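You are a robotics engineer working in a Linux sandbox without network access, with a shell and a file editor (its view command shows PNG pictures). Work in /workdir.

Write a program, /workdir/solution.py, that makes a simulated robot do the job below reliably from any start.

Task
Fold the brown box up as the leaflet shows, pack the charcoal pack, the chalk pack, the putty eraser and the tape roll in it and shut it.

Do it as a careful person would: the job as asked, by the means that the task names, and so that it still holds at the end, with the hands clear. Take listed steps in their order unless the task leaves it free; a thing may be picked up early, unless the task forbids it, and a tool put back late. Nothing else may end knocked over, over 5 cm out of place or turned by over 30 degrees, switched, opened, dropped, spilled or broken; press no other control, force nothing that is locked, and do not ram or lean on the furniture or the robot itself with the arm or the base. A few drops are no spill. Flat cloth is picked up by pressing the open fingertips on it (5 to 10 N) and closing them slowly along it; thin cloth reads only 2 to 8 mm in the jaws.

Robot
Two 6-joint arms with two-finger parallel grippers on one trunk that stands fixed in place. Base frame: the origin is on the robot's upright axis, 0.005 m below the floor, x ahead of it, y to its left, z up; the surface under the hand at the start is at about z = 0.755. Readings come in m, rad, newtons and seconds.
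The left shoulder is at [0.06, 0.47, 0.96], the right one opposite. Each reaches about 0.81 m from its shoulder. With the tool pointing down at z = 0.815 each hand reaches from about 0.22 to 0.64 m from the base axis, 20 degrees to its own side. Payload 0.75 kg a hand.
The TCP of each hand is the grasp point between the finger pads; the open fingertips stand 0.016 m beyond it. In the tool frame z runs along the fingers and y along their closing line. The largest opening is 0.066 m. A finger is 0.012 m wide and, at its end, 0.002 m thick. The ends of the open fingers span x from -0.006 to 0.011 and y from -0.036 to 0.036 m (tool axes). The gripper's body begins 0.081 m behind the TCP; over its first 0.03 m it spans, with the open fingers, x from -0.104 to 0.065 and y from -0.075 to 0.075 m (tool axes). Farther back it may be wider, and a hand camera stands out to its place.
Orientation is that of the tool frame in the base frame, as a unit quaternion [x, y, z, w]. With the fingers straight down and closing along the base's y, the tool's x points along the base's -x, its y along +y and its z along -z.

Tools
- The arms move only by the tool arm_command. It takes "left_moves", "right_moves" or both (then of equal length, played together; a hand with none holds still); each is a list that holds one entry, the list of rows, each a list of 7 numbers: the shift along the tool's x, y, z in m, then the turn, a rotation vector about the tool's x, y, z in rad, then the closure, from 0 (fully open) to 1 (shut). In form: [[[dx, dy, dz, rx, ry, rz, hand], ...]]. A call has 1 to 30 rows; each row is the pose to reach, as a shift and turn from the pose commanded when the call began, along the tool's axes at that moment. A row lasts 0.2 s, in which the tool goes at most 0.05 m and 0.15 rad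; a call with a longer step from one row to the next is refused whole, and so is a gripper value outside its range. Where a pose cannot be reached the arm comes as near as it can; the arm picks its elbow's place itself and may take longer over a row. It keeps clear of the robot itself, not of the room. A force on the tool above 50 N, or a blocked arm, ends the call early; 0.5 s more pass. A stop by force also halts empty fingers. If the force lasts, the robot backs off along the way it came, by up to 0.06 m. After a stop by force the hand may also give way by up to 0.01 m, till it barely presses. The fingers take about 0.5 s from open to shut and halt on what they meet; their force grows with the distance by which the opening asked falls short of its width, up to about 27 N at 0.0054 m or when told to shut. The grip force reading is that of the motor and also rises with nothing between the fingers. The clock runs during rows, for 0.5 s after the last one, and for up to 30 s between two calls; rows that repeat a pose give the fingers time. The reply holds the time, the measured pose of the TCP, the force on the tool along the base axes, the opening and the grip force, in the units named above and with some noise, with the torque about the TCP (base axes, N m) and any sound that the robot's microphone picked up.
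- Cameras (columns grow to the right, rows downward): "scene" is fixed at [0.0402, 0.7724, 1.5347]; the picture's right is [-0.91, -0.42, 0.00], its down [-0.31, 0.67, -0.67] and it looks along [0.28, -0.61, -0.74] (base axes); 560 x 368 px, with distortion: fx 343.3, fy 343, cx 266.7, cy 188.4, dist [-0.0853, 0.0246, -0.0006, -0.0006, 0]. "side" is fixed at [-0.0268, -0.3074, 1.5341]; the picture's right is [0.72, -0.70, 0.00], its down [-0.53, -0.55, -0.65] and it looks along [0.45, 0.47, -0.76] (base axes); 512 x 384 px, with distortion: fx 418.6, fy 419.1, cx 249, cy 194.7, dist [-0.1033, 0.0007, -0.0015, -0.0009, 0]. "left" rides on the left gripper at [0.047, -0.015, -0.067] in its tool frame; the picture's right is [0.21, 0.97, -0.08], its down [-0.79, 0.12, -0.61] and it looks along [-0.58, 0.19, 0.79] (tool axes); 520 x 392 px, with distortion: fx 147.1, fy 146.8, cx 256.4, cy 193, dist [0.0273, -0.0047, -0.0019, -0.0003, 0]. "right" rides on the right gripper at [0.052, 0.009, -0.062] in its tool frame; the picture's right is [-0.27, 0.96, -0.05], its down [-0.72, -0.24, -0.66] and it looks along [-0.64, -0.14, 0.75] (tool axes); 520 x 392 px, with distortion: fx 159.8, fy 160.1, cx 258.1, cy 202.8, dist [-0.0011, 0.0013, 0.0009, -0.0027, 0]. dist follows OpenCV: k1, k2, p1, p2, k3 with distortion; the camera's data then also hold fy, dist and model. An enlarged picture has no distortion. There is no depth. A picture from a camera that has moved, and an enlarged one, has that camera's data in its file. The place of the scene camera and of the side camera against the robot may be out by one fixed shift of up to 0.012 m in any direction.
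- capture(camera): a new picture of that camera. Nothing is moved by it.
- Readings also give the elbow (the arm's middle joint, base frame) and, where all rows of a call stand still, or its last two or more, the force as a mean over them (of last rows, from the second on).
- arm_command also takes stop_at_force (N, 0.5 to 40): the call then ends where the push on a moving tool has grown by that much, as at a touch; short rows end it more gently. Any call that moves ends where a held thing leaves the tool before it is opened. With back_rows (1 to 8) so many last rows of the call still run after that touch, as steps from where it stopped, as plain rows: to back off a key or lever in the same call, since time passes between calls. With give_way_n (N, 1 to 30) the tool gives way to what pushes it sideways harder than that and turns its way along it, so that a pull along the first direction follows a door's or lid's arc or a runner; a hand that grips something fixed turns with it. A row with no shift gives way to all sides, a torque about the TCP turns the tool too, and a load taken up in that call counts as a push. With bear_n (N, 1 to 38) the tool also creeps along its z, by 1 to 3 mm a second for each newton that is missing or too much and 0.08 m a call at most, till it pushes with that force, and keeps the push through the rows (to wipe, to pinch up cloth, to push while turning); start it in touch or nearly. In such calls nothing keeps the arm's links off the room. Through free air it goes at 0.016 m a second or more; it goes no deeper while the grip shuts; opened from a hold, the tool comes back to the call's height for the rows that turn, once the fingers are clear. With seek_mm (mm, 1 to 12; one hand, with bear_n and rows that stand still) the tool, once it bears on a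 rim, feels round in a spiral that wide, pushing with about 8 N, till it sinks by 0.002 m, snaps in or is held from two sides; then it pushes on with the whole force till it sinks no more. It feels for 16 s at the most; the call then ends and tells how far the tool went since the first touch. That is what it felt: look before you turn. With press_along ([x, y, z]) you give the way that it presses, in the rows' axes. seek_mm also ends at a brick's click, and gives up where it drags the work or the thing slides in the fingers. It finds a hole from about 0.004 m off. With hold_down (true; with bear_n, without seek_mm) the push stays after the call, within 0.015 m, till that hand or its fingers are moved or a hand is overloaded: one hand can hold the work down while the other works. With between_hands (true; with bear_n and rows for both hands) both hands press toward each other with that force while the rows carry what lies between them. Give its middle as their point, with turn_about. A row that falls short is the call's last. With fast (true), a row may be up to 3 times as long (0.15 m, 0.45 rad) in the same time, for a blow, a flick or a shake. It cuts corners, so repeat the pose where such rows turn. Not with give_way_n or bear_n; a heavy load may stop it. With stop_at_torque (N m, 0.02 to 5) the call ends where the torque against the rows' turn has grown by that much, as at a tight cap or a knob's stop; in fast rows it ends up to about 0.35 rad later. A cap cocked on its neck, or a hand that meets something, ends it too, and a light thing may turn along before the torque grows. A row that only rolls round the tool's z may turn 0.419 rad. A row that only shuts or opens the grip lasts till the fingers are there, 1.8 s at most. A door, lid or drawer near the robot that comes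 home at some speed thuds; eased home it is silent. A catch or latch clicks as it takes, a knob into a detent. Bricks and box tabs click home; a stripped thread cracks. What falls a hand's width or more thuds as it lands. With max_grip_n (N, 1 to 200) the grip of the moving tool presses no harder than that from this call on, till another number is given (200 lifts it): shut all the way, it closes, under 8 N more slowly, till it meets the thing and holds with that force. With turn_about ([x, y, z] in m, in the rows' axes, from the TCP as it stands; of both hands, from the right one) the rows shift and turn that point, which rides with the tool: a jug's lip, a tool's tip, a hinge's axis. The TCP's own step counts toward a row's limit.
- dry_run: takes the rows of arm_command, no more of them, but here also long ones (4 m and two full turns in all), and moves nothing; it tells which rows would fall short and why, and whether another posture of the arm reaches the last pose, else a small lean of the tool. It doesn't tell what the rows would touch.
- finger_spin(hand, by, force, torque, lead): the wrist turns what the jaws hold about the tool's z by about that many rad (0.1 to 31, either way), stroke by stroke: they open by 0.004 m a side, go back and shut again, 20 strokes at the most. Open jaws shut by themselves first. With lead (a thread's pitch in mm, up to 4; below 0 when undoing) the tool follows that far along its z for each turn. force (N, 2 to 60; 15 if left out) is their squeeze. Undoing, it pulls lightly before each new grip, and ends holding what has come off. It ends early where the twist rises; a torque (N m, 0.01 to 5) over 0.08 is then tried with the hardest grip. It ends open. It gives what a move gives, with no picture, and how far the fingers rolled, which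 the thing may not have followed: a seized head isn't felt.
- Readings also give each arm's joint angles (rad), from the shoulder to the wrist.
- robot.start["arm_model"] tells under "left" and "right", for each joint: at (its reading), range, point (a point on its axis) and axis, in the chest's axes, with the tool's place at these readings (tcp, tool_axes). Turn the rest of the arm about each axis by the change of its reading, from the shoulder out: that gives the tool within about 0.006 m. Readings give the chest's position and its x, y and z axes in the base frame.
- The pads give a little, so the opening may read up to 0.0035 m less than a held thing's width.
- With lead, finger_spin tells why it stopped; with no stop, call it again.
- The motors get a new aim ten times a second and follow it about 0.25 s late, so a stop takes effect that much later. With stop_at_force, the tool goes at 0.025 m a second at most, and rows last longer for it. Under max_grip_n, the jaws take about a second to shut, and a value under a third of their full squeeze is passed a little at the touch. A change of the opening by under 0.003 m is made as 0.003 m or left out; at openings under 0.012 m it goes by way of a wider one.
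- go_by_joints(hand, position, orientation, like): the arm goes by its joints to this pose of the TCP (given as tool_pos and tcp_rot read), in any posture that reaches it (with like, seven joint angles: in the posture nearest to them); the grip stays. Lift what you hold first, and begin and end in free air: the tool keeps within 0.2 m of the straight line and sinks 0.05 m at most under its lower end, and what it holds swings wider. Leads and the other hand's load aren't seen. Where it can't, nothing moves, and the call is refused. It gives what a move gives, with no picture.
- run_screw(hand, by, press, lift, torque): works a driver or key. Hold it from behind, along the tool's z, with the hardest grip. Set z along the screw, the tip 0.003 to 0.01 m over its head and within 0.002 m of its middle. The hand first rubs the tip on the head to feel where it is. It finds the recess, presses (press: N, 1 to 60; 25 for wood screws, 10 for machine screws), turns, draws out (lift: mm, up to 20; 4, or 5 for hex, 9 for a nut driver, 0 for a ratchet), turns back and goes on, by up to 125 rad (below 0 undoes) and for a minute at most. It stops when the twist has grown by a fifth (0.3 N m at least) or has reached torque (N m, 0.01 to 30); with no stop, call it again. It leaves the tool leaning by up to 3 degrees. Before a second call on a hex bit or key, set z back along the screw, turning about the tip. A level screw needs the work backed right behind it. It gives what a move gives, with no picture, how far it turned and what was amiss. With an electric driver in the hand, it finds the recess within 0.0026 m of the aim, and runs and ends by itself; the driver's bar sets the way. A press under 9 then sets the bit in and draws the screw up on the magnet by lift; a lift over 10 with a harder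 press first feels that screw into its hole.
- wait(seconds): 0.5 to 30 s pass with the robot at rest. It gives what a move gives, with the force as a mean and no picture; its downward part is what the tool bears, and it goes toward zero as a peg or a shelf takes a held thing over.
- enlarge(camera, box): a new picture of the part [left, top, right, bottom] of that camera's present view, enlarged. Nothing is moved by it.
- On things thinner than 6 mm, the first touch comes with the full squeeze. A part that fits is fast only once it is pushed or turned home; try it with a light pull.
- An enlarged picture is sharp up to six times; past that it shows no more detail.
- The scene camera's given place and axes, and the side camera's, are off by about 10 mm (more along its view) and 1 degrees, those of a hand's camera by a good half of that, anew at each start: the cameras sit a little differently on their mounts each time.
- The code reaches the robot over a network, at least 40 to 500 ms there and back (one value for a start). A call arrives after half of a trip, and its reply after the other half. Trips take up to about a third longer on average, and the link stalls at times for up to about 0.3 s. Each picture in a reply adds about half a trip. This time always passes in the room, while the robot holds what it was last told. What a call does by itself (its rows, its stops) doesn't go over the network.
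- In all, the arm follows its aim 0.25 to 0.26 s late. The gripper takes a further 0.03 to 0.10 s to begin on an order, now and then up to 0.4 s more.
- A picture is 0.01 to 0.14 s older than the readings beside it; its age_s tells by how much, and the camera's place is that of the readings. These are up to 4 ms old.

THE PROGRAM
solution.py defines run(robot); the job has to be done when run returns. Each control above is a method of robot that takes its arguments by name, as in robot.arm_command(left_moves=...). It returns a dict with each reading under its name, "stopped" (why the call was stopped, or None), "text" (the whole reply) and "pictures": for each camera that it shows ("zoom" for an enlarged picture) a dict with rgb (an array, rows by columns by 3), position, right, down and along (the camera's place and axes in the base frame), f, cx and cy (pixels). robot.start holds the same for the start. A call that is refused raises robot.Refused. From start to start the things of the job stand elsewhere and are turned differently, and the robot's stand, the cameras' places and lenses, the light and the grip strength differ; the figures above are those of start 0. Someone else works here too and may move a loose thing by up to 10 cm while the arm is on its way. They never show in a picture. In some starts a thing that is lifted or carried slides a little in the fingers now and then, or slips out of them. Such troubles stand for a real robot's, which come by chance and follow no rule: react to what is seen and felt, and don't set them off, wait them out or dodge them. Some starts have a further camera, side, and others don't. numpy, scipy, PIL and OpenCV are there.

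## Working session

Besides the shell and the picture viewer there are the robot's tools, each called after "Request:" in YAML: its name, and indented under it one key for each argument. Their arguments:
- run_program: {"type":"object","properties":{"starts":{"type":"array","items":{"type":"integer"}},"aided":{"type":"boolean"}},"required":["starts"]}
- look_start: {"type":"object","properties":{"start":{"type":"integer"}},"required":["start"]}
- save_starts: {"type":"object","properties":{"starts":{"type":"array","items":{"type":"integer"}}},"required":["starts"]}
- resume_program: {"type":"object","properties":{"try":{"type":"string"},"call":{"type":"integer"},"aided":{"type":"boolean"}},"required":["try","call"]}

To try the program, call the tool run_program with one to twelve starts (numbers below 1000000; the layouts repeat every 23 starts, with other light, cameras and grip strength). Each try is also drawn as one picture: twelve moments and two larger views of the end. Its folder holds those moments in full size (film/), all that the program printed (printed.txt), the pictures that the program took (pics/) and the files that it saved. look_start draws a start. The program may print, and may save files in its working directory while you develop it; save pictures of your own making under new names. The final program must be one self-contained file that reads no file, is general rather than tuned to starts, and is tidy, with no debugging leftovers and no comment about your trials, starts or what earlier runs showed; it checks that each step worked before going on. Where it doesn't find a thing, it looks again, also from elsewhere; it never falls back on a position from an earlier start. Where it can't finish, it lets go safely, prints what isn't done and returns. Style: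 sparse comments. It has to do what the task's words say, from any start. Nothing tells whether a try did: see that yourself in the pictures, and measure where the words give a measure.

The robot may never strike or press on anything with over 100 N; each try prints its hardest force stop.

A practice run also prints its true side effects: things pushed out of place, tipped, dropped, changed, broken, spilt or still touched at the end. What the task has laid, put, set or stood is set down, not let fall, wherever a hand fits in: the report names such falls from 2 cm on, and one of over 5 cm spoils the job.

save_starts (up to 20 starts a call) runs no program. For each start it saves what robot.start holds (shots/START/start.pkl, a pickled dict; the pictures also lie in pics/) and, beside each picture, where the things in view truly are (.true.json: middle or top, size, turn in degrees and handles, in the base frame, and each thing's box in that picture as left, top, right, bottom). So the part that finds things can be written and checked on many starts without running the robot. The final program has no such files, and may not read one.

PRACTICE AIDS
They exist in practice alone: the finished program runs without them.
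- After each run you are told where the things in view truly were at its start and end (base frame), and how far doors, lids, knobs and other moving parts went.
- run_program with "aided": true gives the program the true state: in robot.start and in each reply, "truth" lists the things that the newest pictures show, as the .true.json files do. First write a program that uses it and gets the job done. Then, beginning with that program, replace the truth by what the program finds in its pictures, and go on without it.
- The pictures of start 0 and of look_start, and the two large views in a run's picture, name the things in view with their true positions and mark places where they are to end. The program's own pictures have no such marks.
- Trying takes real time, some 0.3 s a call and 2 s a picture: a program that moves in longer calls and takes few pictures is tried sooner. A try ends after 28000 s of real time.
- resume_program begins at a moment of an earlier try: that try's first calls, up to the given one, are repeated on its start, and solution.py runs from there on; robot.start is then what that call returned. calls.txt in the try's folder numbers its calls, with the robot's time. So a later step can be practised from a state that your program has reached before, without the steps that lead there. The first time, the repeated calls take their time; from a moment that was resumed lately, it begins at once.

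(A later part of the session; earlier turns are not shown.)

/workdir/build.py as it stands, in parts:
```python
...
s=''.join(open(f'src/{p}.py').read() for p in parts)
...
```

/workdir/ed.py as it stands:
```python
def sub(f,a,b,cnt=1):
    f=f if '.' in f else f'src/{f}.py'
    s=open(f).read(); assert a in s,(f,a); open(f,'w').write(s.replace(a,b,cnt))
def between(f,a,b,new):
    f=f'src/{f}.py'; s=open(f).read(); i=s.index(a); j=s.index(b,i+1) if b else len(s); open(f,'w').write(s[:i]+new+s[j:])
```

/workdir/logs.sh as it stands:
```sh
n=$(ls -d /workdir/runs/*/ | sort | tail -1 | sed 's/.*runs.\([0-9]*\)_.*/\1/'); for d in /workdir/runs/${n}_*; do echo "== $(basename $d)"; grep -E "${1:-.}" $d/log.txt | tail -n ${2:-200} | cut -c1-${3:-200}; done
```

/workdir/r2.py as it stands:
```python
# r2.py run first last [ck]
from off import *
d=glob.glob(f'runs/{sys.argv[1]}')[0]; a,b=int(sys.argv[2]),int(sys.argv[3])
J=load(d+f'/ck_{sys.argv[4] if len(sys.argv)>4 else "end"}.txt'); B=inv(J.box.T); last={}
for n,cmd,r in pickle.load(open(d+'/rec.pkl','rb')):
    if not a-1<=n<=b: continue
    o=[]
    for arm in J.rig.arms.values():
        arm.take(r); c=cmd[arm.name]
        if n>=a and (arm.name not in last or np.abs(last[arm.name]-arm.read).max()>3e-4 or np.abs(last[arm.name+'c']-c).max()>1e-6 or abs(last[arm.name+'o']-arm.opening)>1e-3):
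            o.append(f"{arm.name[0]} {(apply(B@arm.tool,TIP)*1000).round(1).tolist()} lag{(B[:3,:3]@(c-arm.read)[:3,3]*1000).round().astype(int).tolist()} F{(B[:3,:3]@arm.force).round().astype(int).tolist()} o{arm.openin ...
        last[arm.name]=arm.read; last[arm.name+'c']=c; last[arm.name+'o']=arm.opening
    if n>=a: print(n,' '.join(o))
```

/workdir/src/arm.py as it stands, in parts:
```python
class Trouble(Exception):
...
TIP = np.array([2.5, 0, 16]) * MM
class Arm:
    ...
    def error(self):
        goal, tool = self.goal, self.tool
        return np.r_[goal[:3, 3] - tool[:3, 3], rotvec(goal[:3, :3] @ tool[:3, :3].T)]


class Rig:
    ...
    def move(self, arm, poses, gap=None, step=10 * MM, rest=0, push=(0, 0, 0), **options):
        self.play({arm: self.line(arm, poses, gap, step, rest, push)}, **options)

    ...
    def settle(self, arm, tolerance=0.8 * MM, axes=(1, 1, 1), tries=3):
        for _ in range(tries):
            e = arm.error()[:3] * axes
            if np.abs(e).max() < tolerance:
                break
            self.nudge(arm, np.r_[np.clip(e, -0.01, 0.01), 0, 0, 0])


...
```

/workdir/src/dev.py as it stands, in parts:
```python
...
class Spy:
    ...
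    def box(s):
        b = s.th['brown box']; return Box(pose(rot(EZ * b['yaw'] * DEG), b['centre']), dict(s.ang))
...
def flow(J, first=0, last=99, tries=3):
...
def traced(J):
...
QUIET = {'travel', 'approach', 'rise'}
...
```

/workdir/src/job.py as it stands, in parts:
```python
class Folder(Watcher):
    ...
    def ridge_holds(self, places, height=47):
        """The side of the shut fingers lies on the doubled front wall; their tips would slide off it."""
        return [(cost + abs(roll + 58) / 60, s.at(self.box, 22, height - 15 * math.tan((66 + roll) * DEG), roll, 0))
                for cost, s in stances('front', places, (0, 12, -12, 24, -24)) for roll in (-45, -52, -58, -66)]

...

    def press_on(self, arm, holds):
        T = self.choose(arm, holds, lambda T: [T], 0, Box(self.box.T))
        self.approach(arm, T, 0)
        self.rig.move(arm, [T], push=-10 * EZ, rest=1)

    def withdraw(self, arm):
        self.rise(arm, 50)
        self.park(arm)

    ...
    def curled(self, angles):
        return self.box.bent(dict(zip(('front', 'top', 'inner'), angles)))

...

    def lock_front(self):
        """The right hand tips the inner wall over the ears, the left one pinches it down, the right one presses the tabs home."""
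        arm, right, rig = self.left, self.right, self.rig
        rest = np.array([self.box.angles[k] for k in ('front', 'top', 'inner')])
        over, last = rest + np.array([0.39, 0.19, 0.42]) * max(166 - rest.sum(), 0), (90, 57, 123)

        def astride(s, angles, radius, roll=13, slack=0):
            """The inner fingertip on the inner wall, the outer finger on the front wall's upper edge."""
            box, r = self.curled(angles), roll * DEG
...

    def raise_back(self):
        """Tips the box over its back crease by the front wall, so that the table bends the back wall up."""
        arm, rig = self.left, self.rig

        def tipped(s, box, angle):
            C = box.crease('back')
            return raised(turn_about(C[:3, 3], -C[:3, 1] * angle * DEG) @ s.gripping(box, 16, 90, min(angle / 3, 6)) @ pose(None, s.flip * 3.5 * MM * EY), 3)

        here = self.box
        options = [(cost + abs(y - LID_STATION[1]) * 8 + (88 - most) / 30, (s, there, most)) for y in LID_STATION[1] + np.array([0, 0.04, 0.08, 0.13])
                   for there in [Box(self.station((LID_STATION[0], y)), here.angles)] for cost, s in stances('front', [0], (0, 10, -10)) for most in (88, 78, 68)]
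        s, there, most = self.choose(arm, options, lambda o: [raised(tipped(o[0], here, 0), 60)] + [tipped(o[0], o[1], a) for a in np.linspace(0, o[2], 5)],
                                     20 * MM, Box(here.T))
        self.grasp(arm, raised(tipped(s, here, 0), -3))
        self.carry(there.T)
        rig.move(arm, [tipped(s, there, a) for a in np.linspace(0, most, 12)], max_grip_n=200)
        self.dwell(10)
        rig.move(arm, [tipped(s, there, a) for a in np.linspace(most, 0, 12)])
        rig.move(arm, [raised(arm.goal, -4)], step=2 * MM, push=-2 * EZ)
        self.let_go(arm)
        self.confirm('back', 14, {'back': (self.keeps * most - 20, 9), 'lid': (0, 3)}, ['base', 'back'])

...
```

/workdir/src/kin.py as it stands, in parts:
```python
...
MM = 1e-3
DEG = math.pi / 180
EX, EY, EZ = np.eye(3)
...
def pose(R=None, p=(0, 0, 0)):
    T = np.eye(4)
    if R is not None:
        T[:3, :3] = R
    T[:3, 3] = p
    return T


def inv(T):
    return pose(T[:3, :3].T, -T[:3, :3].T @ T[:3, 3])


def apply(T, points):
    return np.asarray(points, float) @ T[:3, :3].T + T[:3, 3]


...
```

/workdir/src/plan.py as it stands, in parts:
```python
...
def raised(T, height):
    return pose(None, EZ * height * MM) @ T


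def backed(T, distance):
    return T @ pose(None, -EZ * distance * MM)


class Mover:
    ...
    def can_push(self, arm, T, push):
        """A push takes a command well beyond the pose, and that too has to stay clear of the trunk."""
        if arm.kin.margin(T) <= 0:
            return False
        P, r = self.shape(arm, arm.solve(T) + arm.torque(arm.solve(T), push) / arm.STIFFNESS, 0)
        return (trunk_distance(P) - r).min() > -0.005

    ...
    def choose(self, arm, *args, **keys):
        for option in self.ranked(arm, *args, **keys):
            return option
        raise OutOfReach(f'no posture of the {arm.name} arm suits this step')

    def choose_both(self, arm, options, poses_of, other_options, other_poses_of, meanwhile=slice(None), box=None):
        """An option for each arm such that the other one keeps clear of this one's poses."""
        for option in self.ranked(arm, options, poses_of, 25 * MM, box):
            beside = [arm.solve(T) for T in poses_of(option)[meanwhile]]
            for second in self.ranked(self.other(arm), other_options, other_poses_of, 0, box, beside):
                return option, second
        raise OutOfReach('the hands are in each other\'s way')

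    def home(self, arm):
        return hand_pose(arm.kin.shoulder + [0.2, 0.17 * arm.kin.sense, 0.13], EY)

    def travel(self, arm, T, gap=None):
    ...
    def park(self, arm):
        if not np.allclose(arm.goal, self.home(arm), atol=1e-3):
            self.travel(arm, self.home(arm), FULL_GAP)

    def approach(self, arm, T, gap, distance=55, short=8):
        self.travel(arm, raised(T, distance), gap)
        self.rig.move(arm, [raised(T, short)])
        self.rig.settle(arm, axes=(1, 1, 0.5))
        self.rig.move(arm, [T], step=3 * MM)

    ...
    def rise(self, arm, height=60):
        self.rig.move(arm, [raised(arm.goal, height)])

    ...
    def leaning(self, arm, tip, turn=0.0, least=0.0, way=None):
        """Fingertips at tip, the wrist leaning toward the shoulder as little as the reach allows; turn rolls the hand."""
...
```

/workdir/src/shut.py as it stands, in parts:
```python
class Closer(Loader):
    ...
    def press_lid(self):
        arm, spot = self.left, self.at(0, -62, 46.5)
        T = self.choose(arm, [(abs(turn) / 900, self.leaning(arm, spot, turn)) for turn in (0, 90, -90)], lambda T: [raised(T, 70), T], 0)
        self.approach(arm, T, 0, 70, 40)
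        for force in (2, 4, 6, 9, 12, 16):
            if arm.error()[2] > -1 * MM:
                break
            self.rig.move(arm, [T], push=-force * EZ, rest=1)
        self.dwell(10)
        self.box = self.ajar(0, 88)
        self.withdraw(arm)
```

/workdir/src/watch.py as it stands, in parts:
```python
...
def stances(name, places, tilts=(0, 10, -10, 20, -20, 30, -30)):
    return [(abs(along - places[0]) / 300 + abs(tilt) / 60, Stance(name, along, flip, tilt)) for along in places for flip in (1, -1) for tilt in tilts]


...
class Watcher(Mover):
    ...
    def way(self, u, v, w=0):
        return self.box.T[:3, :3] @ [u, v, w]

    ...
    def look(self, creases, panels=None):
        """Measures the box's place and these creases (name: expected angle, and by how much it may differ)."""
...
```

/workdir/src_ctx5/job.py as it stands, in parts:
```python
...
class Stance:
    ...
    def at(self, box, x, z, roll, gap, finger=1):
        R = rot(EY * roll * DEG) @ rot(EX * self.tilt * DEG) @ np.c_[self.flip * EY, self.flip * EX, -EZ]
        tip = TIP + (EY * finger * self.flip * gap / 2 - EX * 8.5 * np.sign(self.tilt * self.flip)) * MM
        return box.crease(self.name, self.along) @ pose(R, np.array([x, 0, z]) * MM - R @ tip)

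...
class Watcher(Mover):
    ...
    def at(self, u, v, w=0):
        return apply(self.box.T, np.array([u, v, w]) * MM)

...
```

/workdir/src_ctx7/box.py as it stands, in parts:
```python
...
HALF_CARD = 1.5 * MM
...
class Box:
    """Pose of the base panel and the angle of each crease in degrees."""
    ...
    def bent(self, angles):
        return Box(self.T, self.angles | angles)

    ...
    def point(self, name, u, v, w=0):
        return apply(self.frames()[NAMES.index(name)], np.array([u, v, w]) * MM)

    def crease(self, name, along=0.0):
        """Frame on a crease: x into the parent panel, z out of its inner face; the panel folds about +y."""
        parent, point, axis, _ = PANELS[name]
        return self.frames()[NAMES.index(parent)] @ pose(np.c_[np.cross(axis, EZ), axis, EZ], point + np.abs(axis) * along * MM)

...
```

```bash
cd /workdir && grep -A8 'CHECKPOINT 05' runs/058_start6/log.txt | cut -c1-160; python3 r2.py 058_start6 390 430 06 | cut -c1-150;  grep -A5 'CHECKPOINT 05' runs/058_start5/log.txt | cut -c1-160; python3 r2.py 058_start5 340 375 06 | cut -c1-150
```

```text
CHECKPOINT 05 call 374
#389 LOOK [394,238] 2 d[1,-1] a0.73 front=48(-3) top=1(+1) inner=65(+3)
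CHECKPOINT 06 call 389
#439 LOOK [391,283] 2 d[1,-1] a0.67 front=52(-3) top=2(+10) inner=68(-7)
#439 TROUBLE 7 the tabs of the front wall did not click @ lock_front:1580
#450 LOOK [391,283] 2 d[1,0] a0.72 front=52(-2) top=2(-4) inner=68(+7)
#493 LOOK [392,290] 2 d[0,0] a0.66 front=47(-5) top=2(+22) inner=69(-16)
#493 TROUBLE 7 the tabs of the front wall did not click @ lock_front:1580
#504 LOOK [392,290] 2 d[1,0] a0.67 front=47(-3) top=2(-1) inner=69(+5)
390 l [-131.6,68.0,336.6] lag[-4,4,8] F[9,-10,8] o65.9 g0 r [-151.5,-530.0,334.8] lag[-5,-7,10] F[9,9,6] o65.7 g0
391 l [39.8,40.9,53.9] lag[1,0,4] F[4,-3,6] o0.0 g19
392 l [41.2,40.1,10.0] lag[1,1,2] F[4,-3,6] o0.0 g19
393 l [40.0,40.2,8.8] lag[5,-5,20] F[16,-8,-8] o0.0 g20
394 l [38.5,40.3,1.6] lag[1,-2,2] F[0,1,10] o0.0 g20
395 l [39.0,40.0,1.4] lag[-5,1,-4] F[11,-5,18] o0.0 g19
396 r [-93.9,-150.2,138.4] lag[1,3,12] F[-7,-12,4] o0.0 g23
397 r [-75.2,-143.8,77.9] lag[2,2,13] F[-8,-13,7] o0.0 g23
398 r [-75.1,-124.0,70.1] lag[2,2,13] F[-7,-13,6] o0.0 g23
399 r [-75.5,-126.3,72.2] lag[5,1,35] F[9,15,-10] o0.0 g23
400 r [-75.1,-128.4,69.0] lag[2,-2,9] F[1,4,6] o0.0 g23
401 r [-74.7,-126.0,71.1] lag[5,6,40] F[0,-1,-9] o0.0 g23
402 r [-73.7,-85.5,57.2] lag[1,2,11] F[-8,-16,8] o0.0 g23
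403 l [39.1,39.6,70.8] lag[7,-5,24] F[-2,1,-10] o0.0 g19
404 l [60.8,-106.3,92.4] lag[1,-3,8] F[-22,24,-2] o48.3 g0
405 l [60.8,-107.3,65.6] lag[-1,-2,4] F[6,-4,6] o48.3 g0
406 l [60.6,-107.4,52.3] lag[0,-1,3] F[5,-5,6] o48.3 g0 r [-74.1,-85.5,56.3] lag[1,2,12] F[-7,-13,7] o0.0 g23
407 l [61.8,-98.0,51.8] lag[5,-3,26] F[23,-24,-3] o35.5 g0 r [-74.1,-85.7,55.6] lag[1,2,13] F[-7,-12,7] o0.0 g23
408 l [61.8,-97.8,51.8] lag[5,-3,26] F[21,-23,-2] o35.5 g0 r [-74.9,-139.3,103.4] lag[3,0,33] F[9,14,-9] o0.0 g23
409 l [64.5,-85.8,52.6] lag[0,1,3] F[13,-12,12] o30.0 g0
410 l [64.8,-85.6,47.7] lag[-1,1,4] F[14,-10,11] o29.8 g0 r [-75.0,-139.6,103.6] lag[3,0,33] F[9,14,-10] o0.0 g23
411 l [64.8,-85.6,47.6] lag[-4,3,-8] F[11,-7,17] o29.6 g0
412 l [64.8,-85.4,47.4] lag[-7,6,-18] F[-3,3,20] o29.4 g0
413 l [65.0,-85.5,47.3] lag[-8,7,-21] F[13,-10,27] o29.6 g0
414 l [64.9,-85.5,47.3] lag[-9,8,-23] F[7,-5,26] o29.6 g0
415 l [65.7,-86.4,48.7] lag[-6,3,-11] F[11,-7,21] o26.5 g0
416 l [65.8,-86.3,48.5] lag[-9,5,-21] F[4,-1,24] o26.2 g0
417 l [67.4,-88.9,50.0] lag[-8,3,-16] F[11,-7,23] o26.0 g0
418 l [67.6,-89.3,49.9] lag[-11,6,-26] F[7,-3,28] o26.0 g0
419 l [73.2,-101.7,47.6] lag[-9,5,-26] F[-8,8,26] o8.6 g0
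420 l [72.8,-101.3,46.4] lag[-10,5,-26] F[-13,12,24] o1.9 g0
421 r [-74.1,-139.2,153.1] lag[5,0,39] F[-1,-1,-9] o0.0 g22
422 l [72.8,-101.2,46.3] lag[-10,5,-26] F[-13,12,24] o2.1 g0 r [-153.9,-430.1,307.6] lag[-5,-7,13] F[10,11,4] o65.7 g0
423 r [-152.3,-530.3,336.2] lag[-5,-7,10] F[9,8,5] o65.7 g0
424 l [69.5,-98.4,47.6] lag[-5,7,-20] F[-13,10,20] o59.6 g0 r [-152.3,-530.7,336.7] lag[-5,-7,9] F[10,9,6] o65.7 g0
425 l [59.8,-88.3,89.6] lag[6,-4,32] F[-2,1,-10] o60.3 g0
426 l [-20.6,-119.9,172.0] lag[-2,0,22] F[13,-18,-1] o65.9 g0
428 l [-12.6,-83.3,171.3] lag[0,-1,19] F[13,-14,1] o65.9 g0
CHECKPOINT 05 call 319
#333 LOOK [408,237] -1 d[0,0] a0.82 front=49(-0) top=13(-4) inner=55(+4)
CHECKPOINT 06 call 333
  #373 ! heard: click, click
#385 LOOK [408,233] 2 d[0,0] a0.87 front=89(+0) top=89(-1) inner=90(+1)
CHECKPOINT 07 call 385
340 l [38.7,39.2,1.6] lag[1,-1,2] F[5,-1,7] o0.0 g6
341 l [38.8,39.3,1.5] lag[-4,1,-4] F[2,-1,14] o0.0 g6
342 l [38.8,39.3,1.5] lag[-4,1,-4] F[2,0,13] o0.0 g6 r [-90.8,-148.3,139.2] lag[-1,5,14] F[-7,-13,5] o0.0 g26
343 l [38.8,39.3,1.5] lag[-4,1,-4] F[2,0,13] o0.0 g6 r [-73.0,-143.4,80.0] lag[0,5,14] F[-9,-14,5] o0.0 g26
344 r [-74.6,-125.4,69.9] lag[1,7,15] F[-7,-15,6] o0.0 g26
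345 r [-73.5,-122.7,72.0] lag[1,9,38] F[-2,-5,-6] o0.0 g26
346 r [-75.3,-123.3,72.1] lag[-1,6,36] F[10,15,-10] o0.0 g26
347 r [-74.7,-85.5,59.5] lag[-1,7,11] F[-8,-17,9] o0.0 g26
348 l [38.8,38.3,73.1] lag[8,-3,22] F[-1,0,-9] o0.0 g6 r [-74.8,-85.3,59.4] lag[-1,7,11] F[-8,-16,8] o0.0 g26
349 l [68.9,-108.0,92.5] lag[2,-2,10] F[-16,19,0] o50.2 g0 r [-74.9,-85.3,59.3] lag[-1,7,11] F[-8,-16,8] o0.0 g26
350 l [67.6,-107.1,65.8] lag[2,-1,6] F[4,-3,5] o50.2 g0
351 l [67.6,-107.1,51.6] lag[2,-1,6] F[4,-4,5] o50.2 g0
352 l [68.2,-97.8,51.2] lag[6,-2,27] F[17,-19,-3] o37.0 g0 r [-75.2,-85.5,56.9] lag[0,7,13] F[-8,-14,7] o0.0 g26
353 l [68.6,-97.1,52.3] lag[6,-3,26] F[15,-17,-3] o37.0 g0 r [-74.9,-138.7,102.4] lag[0,3,34] F[8,15,-10] o0.0 g26
354 l [67.5,-85.1,45.4] lag[4,2,10] F[9,-12,6] o31.1 g4
355 l [67.6,-84.8,44.1] lag[3,1,7] F[9,-9,7] o30.8 g4
356 l [67.6,-84.3,41.9] lag[0,4,-2] F[0,-2,10] o30.8 g3
357 l [64.3,-78.7,29.9] lag[-1,1,0] F[5,-4,8] o29.7 g1
358 l [65.0,-81.7,28.5] lag[4,-2,16] F[10,-8,1] o27.3 g4
359 l [66.5,-85.2,27.9] lag[4,-2,16] F[11,-8,2] o26.2 g5
360 l [70.8,-93.5,25.1] lag[1,-2,-1] F[-11,8,14] o17.8 g15
361 l [70.5,-92.2,20.9] lag[-1,-3,1] F[-3,4,8] o15.9 g5
362 
363 l [69.8,-92.7,20.4] lag[0,-2,2] F[-5,7,6] o13.0 g12
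364 l [69.0,-93.6,19.8] lag[1,-1,3] F[-10,7,6] o9.7 g18
365 
366 r [-80.3,-114.7,76.8] lag[-1,7,16] F[-6,-15,4] o0.0 g26
367 r [-60.8,-77.0,85.7] lag[-3,3,11] F[2,6,5] o0.0 g26
368 r [-62.0,-77.1,60.7] lag[-2,4,11] F[1,5,5] o0.0 g25
369 r [-61.9,-77.4,56.6] lag[-2,5,12] F[0,0,5] o0.0 g26
370 l [68.6,-93.4,19.0] lag[1,-1,3] F[-7,6,6] o9.2 g5 r [-64.6,-79.1,48.2] lag[-9,1,-7] F[0,-10,15] o0.0 g26
371 r [-64.7,-79.7,48.1] lag[-15,-9,-30] F[9,17,15] o0.0 g25
372 l [68.1,-93.8,18.7] lag[2,-1,4] F[-8,7,6] o9.2 g6 r [-64.8,-80.8,47.7] lag[-21,-14,-48] F[12,21,20] o0.0 g26
373 l [67.3,-93.9,17.2] lag[2,-1,5] F[-7,5,5] o10.0 g8 r [-65.3,-82.6,45.9] lag[-26,-20,-64] F[12,20,25] o0.0 g26
374 l [69.1,-95.1,20.5] lag[9,-6,28] F[11,-9,-7] o24.0 g0 r [-71.6,-80.7,45.3] lag[-20,-22,-63] F[9,20,26] o0.0 g25
375 l [69.4,-95.4,21.0] lag[9,-6,28] F[10,-9,-6] o24.0 g0 r [-62.8,-82.9,44.6] lag[5,3,15] F[-5,-11,7] o0.0 g26
```

```bash
cd /workdir && cat src/e2.py; cat build.py; PYTHONPATH=. python3 - <<'E'
from ed import *
between('job',"        if abs(arm.opening / MM - width + 1) < 3:","        if abs(arm.opening / MM - width + 1) > 3:",'''        if abs(arm.opening / MM - width + 1) < 3:
            rig.move(arm, [arm.goal], (width + 1.5) * MM, push=press, rest=2)
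            rig.move(arm, [arm.goal], push=2.5 * press, rest=1)
            rig.move(arm, [s.at(here, middle, -1.5, -0.3, 0)], push=press)
            rig.move(arm, [arm.goal], push=2.5 * press, rest=1)
            rig.move(arm, [arm.goal], (width - 8) * MM, push=2.5 * press, rest=3)
''')
E
sed -n '/def pry/,/def lever/p' src/job.py | tail -20
cat > src/e2.py <<'E'
def experiment(J,rig,L,R,spy):
    traced(J); QUIET.update({'press_on','park','view_from'})
    flow(J,7,7,1)
E
python3 build.py src/e2.py runs/058_start1/ck_06.txt
```

```text
def experiment(J,rig,L,R,spy):
    traced(J); QUIET.update(('lever','pry','roll_up','touch','bend_over','pause','raise_side','turn_ear','steady','carry','grasp','let_go'))
    J.wake(); J.survey(); J.raise_sides(); checkpoint(J,'sides')
    for s in (-1,1): J.turn_ear(('front ear',s),[J.at(-s*u,-180,1.5) for u in (70,30)])
    checkpoint(J,'ears')
    J.curl_front(); checkpoint(J,'pin'); J.lock_front()
import sys,glob,pickle,os
# build.py exp.py [checkpoint file [call]]
parts=[l.strip() for l in open('src/ORDER')]
s=''.join(open(f'src/{p}.py').read() for p in parts)
if len(sys.argv)>1:
    s+=open('src/dev.py').read()
    s+='\nCHECK=%r\n'%(open(glob.glob(sys.argv[2])[0]).read() if len(sys.argv)>2 else None)
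    if len(sys.argv)>3:
        rec=[r for r in pickle.load(open(os.path.dirname(glob.glob(sys.argv[2])[0])+'/rec.pkl','rb')) if r[0]==int(sys.argv[3])]
        s+='REC=pickle.loads(%r)\n'%pickle.dumps(rec)
    s+=open(sys.argv[1]).read()
open('solution.py','w').write(s)
compile(s,'solution.py','exec')
        here, there = self.box, Box(self.station(FRONT_STATION))
        s, roll = self.choose(arm, options, lambda o: [o[0].at(box, 0, z, t, width) for box, z, t in (
            (here, 60, -3), (here, 2, -3), (there, 2, 0), (there, 2, o[1] / 2), (there, 6, o[1]))])
        self.approach(arm, s.at(here, middle, 1.5, -2.3, 0), (width + 12) * MM)
        rig.move(arm, [s.at(here, middle, 0, -2.3, 0)], push=press, rest=1)
        rig.move(arm, [arm.goal] * 5, (width + np.linspace(8.5, -5.5, 5)) * MM, push=press, rest=2, max_grip_n=200)
        if abs(arm.opening / MM - width + 1) < 3:
            rig.move(arm, [arm.goal], (width + 1.5) * MM, push=press, rest=2)
            rig.move(arm, [arm.goal], push=2.5 * press, rest=1)
            rig.move(arm, [s.at(here, middle, -1.5, -0.3, 0)], push=press)
            rig.move(arm, [arm.goal], push=2.5 * press, rest=1)
            rig.move(arm, [arm.goal], (width - 8) * MM, push=2.5 * press, rest=3)
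        if abs(arm.opening / MM - width + 1) > 3:
            rig.move(arm, [raised(arm.goal, 60)], 50 * MM)
            return 0
        self.carry(there.T, 1)
        self.roll_up(name, roll, -2 * EZ, 2)
        return roll

    def lever(self, name):
```

Request:
resume_program:
  try: "058_start1"
  call: 322
  aided: true

```text
start 1: the program ran to its end; ended at 845 s after 46 calls; force stops 0; side effects: none; picture: runs/059_start1/film.png
truly, at the start (base frame, m): brown box middle [0.39, 0.204, 0.743], turned -23.0 degrees; charcoal pack middle [0.594, -0.037, 0.758], turned -93.0 degrees; brown box inside top [0.391, 0.206, 0.745], turned -23.0 degrees; chalk pack middle [0.522, -0.057, 0.758], turned -110.0 degrees; putty eraser middle [0.447, -0.047, 0.759], turned 168.0 degrees; tape roll middle [0.366, -0.045, 0.759], turned 157.0 degrees; narrow green board middle [0.483, -0.052, 0.746], turned -82.0 degrees; red drape middle [0.463, -0.298, 0.76], its own corners [[0.43, -0.287, 0.742], [0.393, -0.362, 0.759], [0.545, -0.347, 0.742], [0.474, -0.208, 0.742]], 28% lying open; brown box left side middle [0.285, 0.249, 0.743], turned to 0.0 degrees (shut 90.0, open 0.0); brown box right front ear middle [0.447, 0.048, 0.743], turned to -0.0 degrees (shut 90.0, open 0.0); brown box inner wall middle [0.323, 0.047, 0.743], turned to 0.0 degrees (shut 90.0, open 0.0); brown box back wall middle [0.437, 0.314, 0.743], turned to -0.0 degrees (shut 90.0, open 0.0); brown box left back ear middle [0.332, 0.358, 0.743], turned to 0.0 degrees (shut 90.0, open 0.0); brown box front wall middle [0.344, 0.095, 0.743], turned to -0.0 degrees (shut 90.0, open 0.0); brown box left front ear middle [0.238, 0.137, 0.743], turned to -0.0 degrees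 (shut 90.0, open 0.0); brown box wall top middle [0.333, 0.071, 0.743], turned to 0.0 degrees (shut 90.0, open 0.0)
truly, at the end (base frame, m): brown box middle [0.405, 0.255, 0.743], turned 0.0 degrees; charcoal pack middle [0.594, -0.037, 0.758], turned -93.0 degrees; brown box inside top [0.405, 0.256, 0.745], turned 0.0 degrees; chalk pack middle [0.522, -0.058, 0.758], turned -110.0 degrees; putty eraser middle [0.447, -0.047, 0.759], turned 168.0 degrees; tape roll middle [0.366, -0.046, 0.759], turned 157.0 degrees; brown box inner wall middle [0.405, 0.146, 0.799], turned to 76.0 degrees (shut 90.0, open 0.0); brown box wall top middle [0.405, 0.129, 0.782], turned to 13.8 degrees (shut 90.0, open 0.0); brown box left front ear middle [0.336, 0.16, 0.772], turned to 87.6 degrees (shut 90.0, open 0.0); brown box front wall middle [0.405, 0.144, 0.761], turned to 52.5 degrees (shut 90.0, open 0.0); brown box right front ear middle [0.472, 0.16, 0.77], turned to 86.9 degrees (shut 90.0, open 0.0); brown box left side middle [0.308, 0.254, 0.765], turned to 76.0 degrees (shut 90.0, open 0.0); brown box right side middle [0.5, 0.255, 0.766], turned to 81.6 degrees (shut 90.0, open 0.0); brown box left back ear middle [0.307, 0.373, 0.765], turned to -1.2 degrees (shut 90.0, open 0.0); brown box back wall middle [0.405, 0.374, 0.743], turned to -0.0 degrees (shut 90.0, open 0.0); brown box right back ear middle [0.5, 0.374, 0.765], turned to -1.0 degrees (shut 90.0, open 0.0)
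truly, parts that move: brown box left side turns from 90 (shut) to 0 (open) degrees: 0 at the start, 0 to 128 on the way, 76 at the end; brown box right front ear turns from 90 (shut) to 0 (open) degrees: -0 at the start, -4 to 145.8 on the way, 86.9 at the end; brown box inner wall turns from 90 (shut) to 0 (open) degrees: 0 at the start, 0 to 127.5 on the way, 76 at the end; brown box back wall turns from 90 (shut) to 0 (open) degrees: -0 at the start, -1.2 to 0.2 on the way, -0 at the end; brown box left back ear turns from 90 (shut) to 0 (open) degrees: 0 at the start, -1.3 to 0.1 on the way, -1.2 at the end; brown box front wall turns from 90 (shut) to 0 (open) degrees: -0 at the start, -2.5 to 91.4 on the way, 52.5 at the end; brown box left front ear turns from 90 (shut) to 0 (open) degrees: -0 at the start, -1.2 to 147.1 on the way, 87.6 at the end; brown box wall top turns from 90 (shut) to 0 (open) degrees: 0 at the start, -0.1 to 29.3 on the way, 13.8 at the end
```

```bash
cd /workdir && ./logs.sh . 60 170; python3 build.py src/e2.py runs/058_start6/ck_06.txt
```

```text
== 059_start1
#333 lock_front:30 r e[1,2,1] g17 [-75.9,-127.6,69.3] F[-8,-14,7] o0.0 box [402,244,743] -1 t0 front=46 top=9 inner=61 s-=76 fe-=88 s+=81 fe+=87
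#334 lock_front:31 r e[0,-1,-1] g17 [-74.6,-124.9,70.5] F[-8,-14,6] o0.0 box [402,244,743] -1 t0 
#335 lock_front:32 r e[-1,-1,-1] g17 [-74.1,-86.0,57.3] F[-8,-16,9] o0.0 box [402,244,743] -1 t0 front=69 top=13 inner=86
#341 lock_front:36 l e[1,0,0] g0 [59.3,-98.9,50.5] F[23,-23,-4] o36.7 box [401,246,743] 0 t0 
#342 lock_front:37 r e[0,-3,-1] g16 [-74.9,-138.5,101.9] F[7,15,-10] o0.0 box [401,246,743] 0 t0 
#343 lock_front:38 l e[-3,-2,-11] g6 [63.0,-80.2,46.3] F[14,-9,8] o32.9 box [404,243,743] 0 t0 front=91 inner=88 s-=85 fe-=117 fe+=92
#344 lock_front:41 l e[-4,-1,-13] g8 [63.9,-81.5,46.3] F[13,-8,10] o32.4 box [405,242,743] 0 t0 fe+=97
#345 lock_front:44 l e[-4,-1,-13] g7 [63.9,-81.8,46.1] F[8,-5,16] o32.2 box [405,242,743] 0 t0 inner=91 s-=87
#346 lock_front:44 l e[-4,-1,-13] g7 [63.9,-81.8,45.6] F[-3,3,21] o32.2 box [405,242,743] 0 t0 
#347 lock_front:44 l e[-4,-1,-12] g6 [63.9,-82.0,44.6] F[-7,6,19] o32.2 box [405,242,743] 0 t0 inner=93 s-=89
#348 lock_front:44 l e[-4,-1,-10] g6 [63.8,-82.3,43.2] F[7,-5,22] o31.9 box [405,242,743] 0 t0 inner=96
#349 lock_front:41 l e[-4,1,-12] g5 [63.8,-85.8,41.7] F[15,-9,14] o29.3 box [405,242,743] 0 t0 front=89 inner=104 s-=87 fe-=98 fe+=89
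#350 lock_front:44 l e[-4,0,-12] g6 [63.9,-85.8,41.5] F[14,-9,20] o29.3 box [405,242,743] 0 t0 top=15 s-=84 fe-=93
#351 lock_front:41 l e[-3,-1,-15] g7 [63.8,-86.4,40.8] F[11,-5,16] o28.6 box [405,242,743] 0 t0 top=17 inner=106 s-=82 fe-=89
#352 lock_front:44 l e[-4,-1,-14] g7 [63.9,-86.6,40.3] F[10,-6,20] o28.6 box [405,242,743] 0 t0 inner=108
#353 lock_front:46 l e[-8,3,-23] g15 [68.6,-94.3,38.9] F[-14,13,25] o26.4 box [410,235,743] 0 t0 inner=112 s+=83
#354 lock_front:49 l e[-8,2,-15] g5 [68.8,-94.6,31.3] F[6,-2,17] o22.6 box [410,235,743] 0 t0 front=91 top=25 inner=116 s-=85 s+=85
#355 lock_front:49 l e[-8,2,-14] g8 [68.5,-95.2,30.3] F[-8,9,14] o21.4 box [410,235,743] 0 t0 inner=119
#356 lock_front:49 l e[-8,3,-13] g11 [68.0,-95.9,29.3] F[11,-7,14] o19.0 box [409,236,743] 0 t0 inner=125
#357 lock_front:49 l e[-7,4,-13] g19 [67.5,-96.7,29.2] F[-1,3,14] o16.8 box [409,236,743] 0 t0 top=27
#361 lock_front:64 l e[1,-1,0] g0 [59.4,-85.5,20.4] F[-16,14,3] o60.0 box [405,252,743] 0 t0 front=55 top=14 inner=76 s-=76 fe-=88 s+=82 fe+=87
#368 LOOK [406,253] 0 d[0,0] a0.75 front=52(-4) top=14(+21) inner=76(-18)
#368 TROUBLE 7 the tabs of the front wall did not click @ lock_front:1582
#END GAVE UP the tabs of the front wall did not click
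CHECKPOINT end call 368
```

Request:
resume_program:
  try: "058_start6"
  call: 389
  aided: true

```text
start 6: the program ran to its end; ended at 894 s after 51 calls; force stops 0; side effects: none; picture: runs/060_start6/film.png
truly, at the start (base frame, m): brown box middle [0.417, 0.099, 0.752], turned 24.0 degrees; charcoal pack middle [0.599, -0.155, 0.767], turned 78.0 degrees; brown box inside top [0.416, 0.101, 0.754], turned 24.0 degrees; chalk pack middle [0.49, -0.16, 0.768], turned 119.0 degrees; putty eraser middle [0.409, -0.18, 0.768], turned 42.0 degrees; tape roll middle [0.334, -0.19, 0.768], turned -109.0 degrees; brown box left side middle [0.313, 0.053, 0.752], turned to 0.0 degrees (shut 90.0, open 0.0); brown box left back ear middle [0.265, 0.161, 0.752], turned to 0.0 degrees (shut 90.0, open 0.0); brown box back wall middle [0.368, 0.208, 0.752], turned to -0.0 degrees (shut 90.0, open 0.0); brown box left front ear middle [0.363, -0.059, 0.752], turned to -0.0 degrees (shut 90.0, open 0.0); brown box front wall middle [0.466, -0.01, 0.752], turned to -0.0 degrees (shut 90.0, open 0.0); brown box right side middle [0.521, 0.146, 0.752], turned to 0.0 degrees (shut 90.0, open 0.0); brown box left lid wing middle [0.225, 0.272, 0.752], turned to 0.0 degrees (shut 90.0, open 0.0); brown box right back ear middle [0.472, 0.254, 0.752], turned to 0.0 degrees (shut 90.0, open 0.0); brown box lid middle [0.322, 0.312, 0.752], turned to -0.0 degrees (shut 90.0, open 0.0); brown box wall top middle [0.476, -0.033, 0.752], turned to -0.0 degrees (shut 90.0, open 0.0)
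truly, at the end (base frame, m): brown box middle [0.397, 0.281, 0.753], turned 2.0 degrees; charcoal pack middle [0.599, -0.155, 0.767], turned 78.0 degrees; brown box inside top [0.397, 0.283, 0.754], turned 2.0 degrees; chalk pack middle [0.49, -0.16, 0.768], turned 119.0 degrees; putty eraser middle [0.409, -0.18, 0.768], turned 42.0 degrees; tape roll middle [0.334, -0.19, 0.768], turned -109.0 degrees; brown box inner wall middle [0.402, 0.164, 0.812], turned to 67.9 degrees (shut 90.0, open 0.0); brown box wall top middle [0.402, 0.155, 0.791], turned to 1.5 degrees (shut 90.0, open 0.0); brown box front wall middle [0.402, 0.171, 0.77], turned to 52.0 degrees (shut 90.0, open 0.0); brown box left front ear middle [0.334, 0.184, 0.779], turned to 86.2 degrees (shut 90.0, open 0.0); brown box left side middle [0.303, 0.278, 0.775], turned to 81.3 degrees (shut 90.0, open 0.0); brown box right side middle [0.492, 0.285, 0.775], turned to 81.2 degrees (shut 90.0, open 0.0); brown box left back ear middle [0.298, 0.396, 0.775], turned to -1.1 degrees (shut 90.0, open 0.0); brown box back wall middle [0.393, 0.4, 0.752], turned to -0.0 degrees (shut 90.0, open 0.0); brown box right back ear middle [0.488, 0.403, 0.775], turned to -1.1 degrees (shut 90.0, open 0.0); narrow green board middle [0.463, -0.178, 0.755], turned -84.0 degrees
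truly, parts that move: brown box left side turns from 90 (shut) to 0 (open) degrees: 0 at the start, -0.3 to 136.9 on the way, 81.3 at the end; brown box left back ear turns from 90 (shut) to 0 (open) degrees: 0 at the start, -3.4 to 0.2 on the way, -1.1 at the end; brown box back wall turns from 90 (shut) to 0 (open) degrees: -0 at the start, -1.1 to 0.5 on the way, -0 at the end; brown box left front ear turns from 90 (shut) to 0 (open) degrees: -0 at the start, -3.3 to 144.8 on the way, 86.2 at the end; brown box front wall turns from 90 (shut) to 0 (open) degrees: -0 at the start, -1.3 to 90.7 on the way, 52 at the end; brown box right side turns from 90 (shut) to 0 (open) degrees: 0 at the start, 0 to 136.8 on the way, 81.2 at the end; brown box left lid wing turns from 90 (shut) to 0 (open) degrees: 0 at the start, 0 to 0.5 on the way, 0.5 at the end; brown box right back ear turns from 90 (shut) to 0 (open) degrees: 0 at the start, -3.6 to 0.2 on the way, -1.1 at the end
```

```bash
cd /workdir && ./logs.sh . 60 170
```

```text
== 060_start6
#398 lock_front:30 r e[0,-3,1] g22 [-75.1,-124.4,69.8] F[-9,-13,7] o0.0 box [400,235,752] 2 t0 front=48 inner=65 s-=81 fe-=86 s+=81 fe+=87
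#399 lock_front:31 r e[-1,-1,-2] g22 [-74.5,-126.3,72.7] F[8,13,-12] o0.0 box [400,235,752] 2 t0 
#400 lock_front:31 r e[0,1,2] g23 [-75.3,-128.0,68.2] F[2,4,6] o0.0 box [400,235,752] 2 t0 
#401 lock_front:31 r e[-1,-1,-2] g22 [-73.5,-126.1,72.2] F[-1,-3,-11] o0.0 box [400,235,752] 2 t0 
#402 lock_front:32 r e[-1,1,0] g23 [-74.6,-85.9,57.5] F[-9,-16,8] o0.0 box [400,235,752] 2 t0 front=69 top=4 inner=89
#408 lock_front:36 l e[-1,1,0] g0 [60.9,-98.4,51.2] F[22,-24,-2] o35.7 box [401,248,753] 2 t0 front=57 inner=98
#409 lock_front:37 r e[0,-1,-1] g23 [-75.2,-139.4,103.2] F[8,14,-10] o0.0 box [401,248,752] 2 t0 
#410 lock_front:38 l e[-4,3,-18] g1 [64.4,-85.4,52.7] F[13,-12,12] o30.0 box [404,253,752] 2 t0 front=62 top=6 inner=105 fe-=92 fe+=93
#411 lock_front:41 l e[-4,2,-14] g0 [64.1,-84.9,47.5] F[14,-11,12] o30.0 box [404,253,752] 2 t0 top=8 inner=114 s-=90 s+=90
#412 lock_front:44 l e[-4,2,-14] g0 [64.3,-85.2,47.3] F[11,-9,20] o30.0 box [404,253,752] 2 t0 
#413 lock_front:44 l e[-4,2,-14] g0 [64.3,-85.3,47.2] F[7,-6,24] o29.8 box [404,253,752] 2 t0 fe-=91
#414 lock_front:44 l e[-4,2,-14] g0 [64.4,-85.1,47.2] F[10,-7,27] o29.6 box [404,253,752] 2 t0 
#415 lock_front:44 l e[-4,2,-14] g0 [64.3,-85.1,47.2] F[4,-3,25] o29.6 box [404,253,752] 2 t0 
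#416 lock_front:41 l e[-5,1,-18] g0 [65.2,-85.9,48.2] F[12,-8,21] o26.7 box [404,250,752] 2 t0 fe+=92
#417 lock_front:44 l e[-5,1,-18] g0 [65.2,-86.1,48.1] F[9,-5,27] o26.5 box [404,250,752] 2 t0 fe-=89
#418 lock_front:41 l e[-6,2,-23] g0 [67.0,-90.1,49.3] F[9,-5,22] o26.2 box [406,246,753] 2 t0 fe+=90
#419 lock_front:44 l e[-7,2,-23] g0 [67.3,-90.2,49.2] F[11,-5,31] o26.0 box [406,246,752] 2 t0 
#420 lock_front:46 l e[-11,9,-30] g0 [72.2,-101.2,46.8] F[-7,8,27] o4.4 box [412,225,752] 2 t0 
#421 lock_front:49 l e[-11,7,-30] g0 [72.1,-100.2,45.9] F[-15,14,25] o2.5 box [412,225,752] 2 t0 
#425 lock_front:64 l e[-8,11,-27] g0 [68.8,-98.5,47.0] F[-12,10,20] o59.0 box [409,254,752] 1 t0 fe-=95 fe+=95
#440 LOOK [391,283] 2 d[1,0] a0.66 front=52(-5) top=2(+29) inner=68(-24)
#440 TROUBLE 7 the tabs of the front wall did not click @ lock_front:1582
#END GAVE UP the tabs of the front wall did not click
CHECKPOINT end call 440
```

```bash
cd /workdir && cp -r src src_ctx8
PYTHONPATH=. python3 - <<'E'
from ed import *
between('job',"    def lock_front(self):","    def raise_back(self):",'''    def on_inner(self, angles, radius):
        """x and z, across the front crease, of a spot on the inner wall's outer face."""
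        return apply(inv(self.box.crease('front')), self.curled(angles).point('inner', 0, -148.5 - radius, -1.5))[::2] / MM

    def tucking(self, option):
        """Poses and gaps by which the lower finger pushes the front wall upright and the upper one folds the inner wall over the ears."""
        s, last = option
        front, top, inner = (self.box.angles[k] for k in ('front', 'top', 'inner'))
        stages = [(angle, -55, 65) for angle in (front - 12, front + 10, 75, 91)]
        for angle in np.linspace(inner, max(inner, 105 - top), 3):
            dx, dz = self.on_inner((90, top, angle), 27) - (-1.5, 29)
            stages.append((91, min(-math.atan2(dz, dx) / DEG, last), math.hypot(dx, dz)))
        stages += [(90, last, gap) for gap in (24, 17, 12)]
        poses = [s.at(self.box, -29 * math.cos(a * DEG) - 1.5, 29 * math.sin(a * DEG), roll, gap, -1) for a, roll, gap in stages]
        return [backed(poses[0], 60)] + poses, np.array([65] + [gap for *_, gap in stages]) * MM

    def tuck_inner(self, option):
        arm, rig = self.right, self.rig
        poses, gaps = self.tucking(option)
        self.travel(arm, poses[0], gaps[0])
        rig.move(arm, poses[1:2])
        rig.settle(arm, 2 * MM)
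        rig.move(arm, poses[2:4], step=4 * MM, push=self.way(0, 2, 0))
        rig.move(arm, poses[4:8], gaps[4:8], step=3 * MM, push=self.way(0, 4, -1), max_grip_n=18)
        rig.move(arm, poses[8:], gaps[8:] - 3 * MM, step=2 * MM, push=-2 * EZ, rest=3)
        self.rise(self.left, 70)
        tip = apply(inv(self.box.crease('front')) @ arm.tool, TIP - EY * option[0].flip * arm.opening / 2)
        self.box = Box(pose(None, self.way(0, tip[0] + HALF_CARD)) @ self.box.T, self.curled((90, 20, 122)).angles)
        if not 5 * MM < arm.opening < 22 * MM:
            raise Trouble('the inner wall is not folded over')

    def pinch_front(self, s):
        """Takes the doubled wall over from the right hand. Rolling inward draws the inner wall down, which bends the wall's top."""
        arm, right, rig = self.left, self.right, self.rig
        arc = [self.on_inner((90, 20, inner), 37) for inner in (100, 112, 122, 130)]
        poses, gaps = [s.at(self.box, x, z, -14, x + 7) for x, z in arc], [(x + 7) * MM for x, _ in arc]
        self.approach(arm, poses[0], gaps[0], 45, 10)
        rig.move(arm, poses[1:], gaps[1:], step=3 * MM, push=-3 * EZ)
        for force, roll in ((9, -14), (15, -8), (22, -1), (200, 6)):
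            gap = max(arm.opening / MM - 5, 10)
            rig.move(arm, [s.at(self.box, gap - 1.5, 17, roll, gap)], 2 * MM, step=2 * MM, push=-3 * EZ, rest=3, max_grip_n=force)
            if right.gap < 30 * MM:
                rig.move(right, [right.goal], 36 * MM, rest=2)
                rig.move(right, [backed(right.goal, 60)])
            if arm.opening < 10.3 * MM:
                break
        if not 6 * MM < arm.opening < 16 * MM:
            raise Trouble('the inner wall does not go down')

    def lock_front(self):
        """The right hand folds the inner wall over the ears, the left one pinches it flat, the right one presses the tabs home."""
        arm, right, rig = self.left, self.right, self.rig
        self.park(arm)
        options = [(cost - last / 30, (s, last)) for cost, s in stances('front', (-72, -55), (0, 8, -8, 16, -16)) for last in (-32, -37, -42, -47)]
        s, option = self.choose_both(arm, stances('front', (30, 50, 70)), lambda s: [s.at(self.box, x, z, roll, x + 7) for x, z, roll in ((34, 80, -14), (22, 17, -14), (9, 17, 6))],
                                     options, lambda o: self.tucking(o)[0], box=self.curled((90, 57, 123)))
        self.press_on(arm, [(abs(turn) / 900, self.leaning(arm, self.at(-20, 40, 1.5), turn)) for turn in (0, 90, -90)], 20)
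        self.tuck_inner(option)
        rig.heard = ''
        self.pinch_front(s)
        self.box = self.curled((90, 57, 123))
        if 'click' not in rig.heard:
            ridges = [(cost, T) for cost, T in self.ridge_holds((-55, -70), 52) if self.can_push(right, T, 42 * self.way(0, 0.2, -1))]
            ridge = self.choose(right, ridges, lambda T: [raised(T, 40), T], 0)
            self.approach(right, raised(ridge, 8), 0, 30, 4)
            for force in range(12, 61, 6):
                push = force * self.way(0, 0.2, -1)
                if 'click' in rig.heard or np.linalg.norm(right.force) > 40 or right.error()[2] > 15 * MM or not self.can_push(right, ridge, push):
                    break
                rig.move(arm, [arm.goal], push=-4 * EZ, max_grip_n=6 if arm.opening < 10.5 * MM else 10)
                rig.move(right, [ridge], step=3 * MM, push=push, rest=2)
            if 'click' in rig.heard:
                rig.move(arm, [arm.goal], 24 * MM, rest=3)
            rig.move(right, [ridge], push=-10 * EZ)
        self.withdraw(right)
        rig.move(arm, [s.at(self.box, 40, 20, 0, 60)], 60 * MM, step=3 * MM, rest=2)
        self.rise(arm, 70)
        if 'click' not in rig.heard:
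            self.look({'front': (55, 12), 'top': (40, 15), 'inner': (70, 12)})
            raise Trouble('the tabs of the front wall did not click')
        self.box = self.box.bent({(name, side): 89 for name in ('side', 'front ear') for side in (-1, 1)})
        self.look({'front': (89.5, 1), 'top': (88, 2), 'inner': (91, 2)})

''')
sub('job',"def press_on(self, arm, holds):","def press_on(self, arm, holds, force=10):")
sub('job',"self.rig.move(arm, [T], push=-10 * EZ, rest=1)","self.rig.move(arm, [T], push=-force * EZ, rest=1)")
E
cat off.py | head -60; cat t1.py
```

```text
# offline helpers: load a checkpoint without the robot
import pickle, json, glob, os, sys
exec(''.join(open(f'/workdir/src/{p.strip()}.py').read() for p in open('/workdir/src/ORDER')))
import builtins
_p=print
exec(open('/workdir/src/dev.py').read())
print=builtins.print
np.set_printoptions(suppress=True, linewidth=200, precision=3)
def load(pat):
    b,n=open(sorted(glob.glob(pat))[-1]).read().split()
    return Packer.unpack(pickle.loads(zlib.decompress(base64.b64decode(b))))
class Fake:
    """perfect robot for planning tests"""
    class Refused(Exception): pass
    def __init__(s,J): s.J=J; s.n=0; s.rows=0; s.last={}
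    def state(s): return ''
    def reply(s):
        s.n+=1; r={'text':'click','stopped':None}
        for a in s.J.rig.arms.values():
            q=(a.aim-a.offsets) if a.aim is not None else a.q; T=a.kin.forward(q); n=a.name
            r[n+'_tcp_rot']=Rotation.from_matrix(T[:3,:3]).as_quat(); r[n+'_tool_pos']=T[:3,3]; r[n+'_joint angles']=np.insert(q,2,0)
            r[n+'_opening']=s.opening(a); r[n+'_ft_force']=[0,0,0]; r[n+'_grip_force']=0
        s.last=r
        return r
    def opening(s,a):
        f=sys._getframe()
        while f:
            if f.f_code.co_name in ('lever','pry'): return 0.0385
            if f.f_code.co_name=='lock_front': return max(a.gap,0.0095)
            if f.f_code.co_name=='transfer': return max(a.gap,f.f_locals['width'])
            f=f.f_back
        return max(a.gap,0.0025)
    def arm_command(s,**k):
        s.rows+=len((k.get('left_moves') or k.get('right_moves'))[0]); return s.reply()
    def wait(s,**k): return s.reply()
    def go_by_joints(s,**k): return s.reply()
def offline(pat):
    J=load(pat); J.rig.robot=Fake(J); Job.look=fake_look
    return J
def show(J,arm,tag=''):
    T=inv(J.box.T)@arm.goal
    print(tag,arm.name,'tip',np.round(apply(T,TIP)*1000),'z',T[:3,2].round(2),'x',T[:3,0].round(2),'q',arm.aim.round(2),'clear',round(J.clearance_test(arm,True)(arm.aim,arm.gap)*1000))
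def verbose():
    ap=Mover.approach
    def f(J,arm,*a,**k): ap(J,arm,*a,**k); show(J,arm,sys._getframe(1).f_code.co_name)
    Mover.approach=f

def fake_look(J,creases,target=None):
    global track,agreement
    ag=agreement; agreement=lambda *a:1; keep=track; track=lambda v,b,c:b; Job.snapshot=lambda *a:None; Job.overviews=lambda *a:[]
    try: real_look(J,creases,target)
    finally: track=keep; agreement=ag
def layout(n):
    s=pickle.load(open(f'/workdir/shots/{n}/start.pkl','rb')); th={}
    for f in glob.glob(f'/workdir/shots/{n}/pics/*.true.json'):
        for t in json.load(open(f))['things']: th[t['name']]=t
    class R: start=s
    J=Job(R); J.rig.robot=Fake(J); Job.look=fake_look; d=pickle.load(open('/workdir/layouts.pkl','rb'))[n]
    J.box=Box(d['T']); J.board=Thing(*d['board']); J.edge=d['edge']; J.rig.robot.th=th
    b=th['brown box']; J.frame=d['T']@inv(pose(rot(EZ*b['yaw']*DEG),b['centre'])); true_things(J)
exec(open('off.py').read())
import traceback,time
from multiprocessing import Pool
print=lambda *a:None
def one(n):
    J=layout(n); t=time.time(); msg='ok'
    try:
        flow(J,1,15,1); J.things={}; flow(J,20,20,1)
    except Trouble as e: msg=str(e)+' '+' '.join(f'{f.name}:{f.lineno}' for f in traceback.extract_tb(e.__traceback__)[1:])
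    return f"{n} {J.box.T[:2,3].round(3)} {rotvec(J.box.T[:3,:3])[2]/DEG:.0f} {msg} {J.rig.robot.n} {J.rig.robot.rows} {time.time()-t:.0f}s"
R=Pool(2).map(one,[int(x) for x in sys.argv[1:]] or range(20))
for r in R:
    if ' ok ' not in r or len(R)<5: _p(r)
_p(sum(' ok ' in r for r in R),'ok;',R[0])
```

```bash
cd /workdir && sed -i "s/if f.f_code.co_name=='lock_front': return/if f.f_code.co_name=='lock_front': return/" off.py && OMP_NUM_THREADS=1 python3 t1.py; python3 build.py src/e2.py runs/058_start6/ck_06.txt
```

```text
7 [0.415 0.265] -5 the hands are in each other's way flow:104 persist:1983 f:101 lock_front:1568 choose_both:999 168 1569 15s
13 [0.415 0.235] -5 the hands are in each other's way flow:104 persist:1983 f:101 lock_front:1568 choose_both:999 168 1564 15s
17 [0.4   0.165] 10 the hands are in each other's way flow:104 persist:1983 f:101 start_wing:1643 steady:1391 choose_both:999 246 2350 17s
17 ok; 0 [0.395 0.115] 0 ok 342 3402 18s
```

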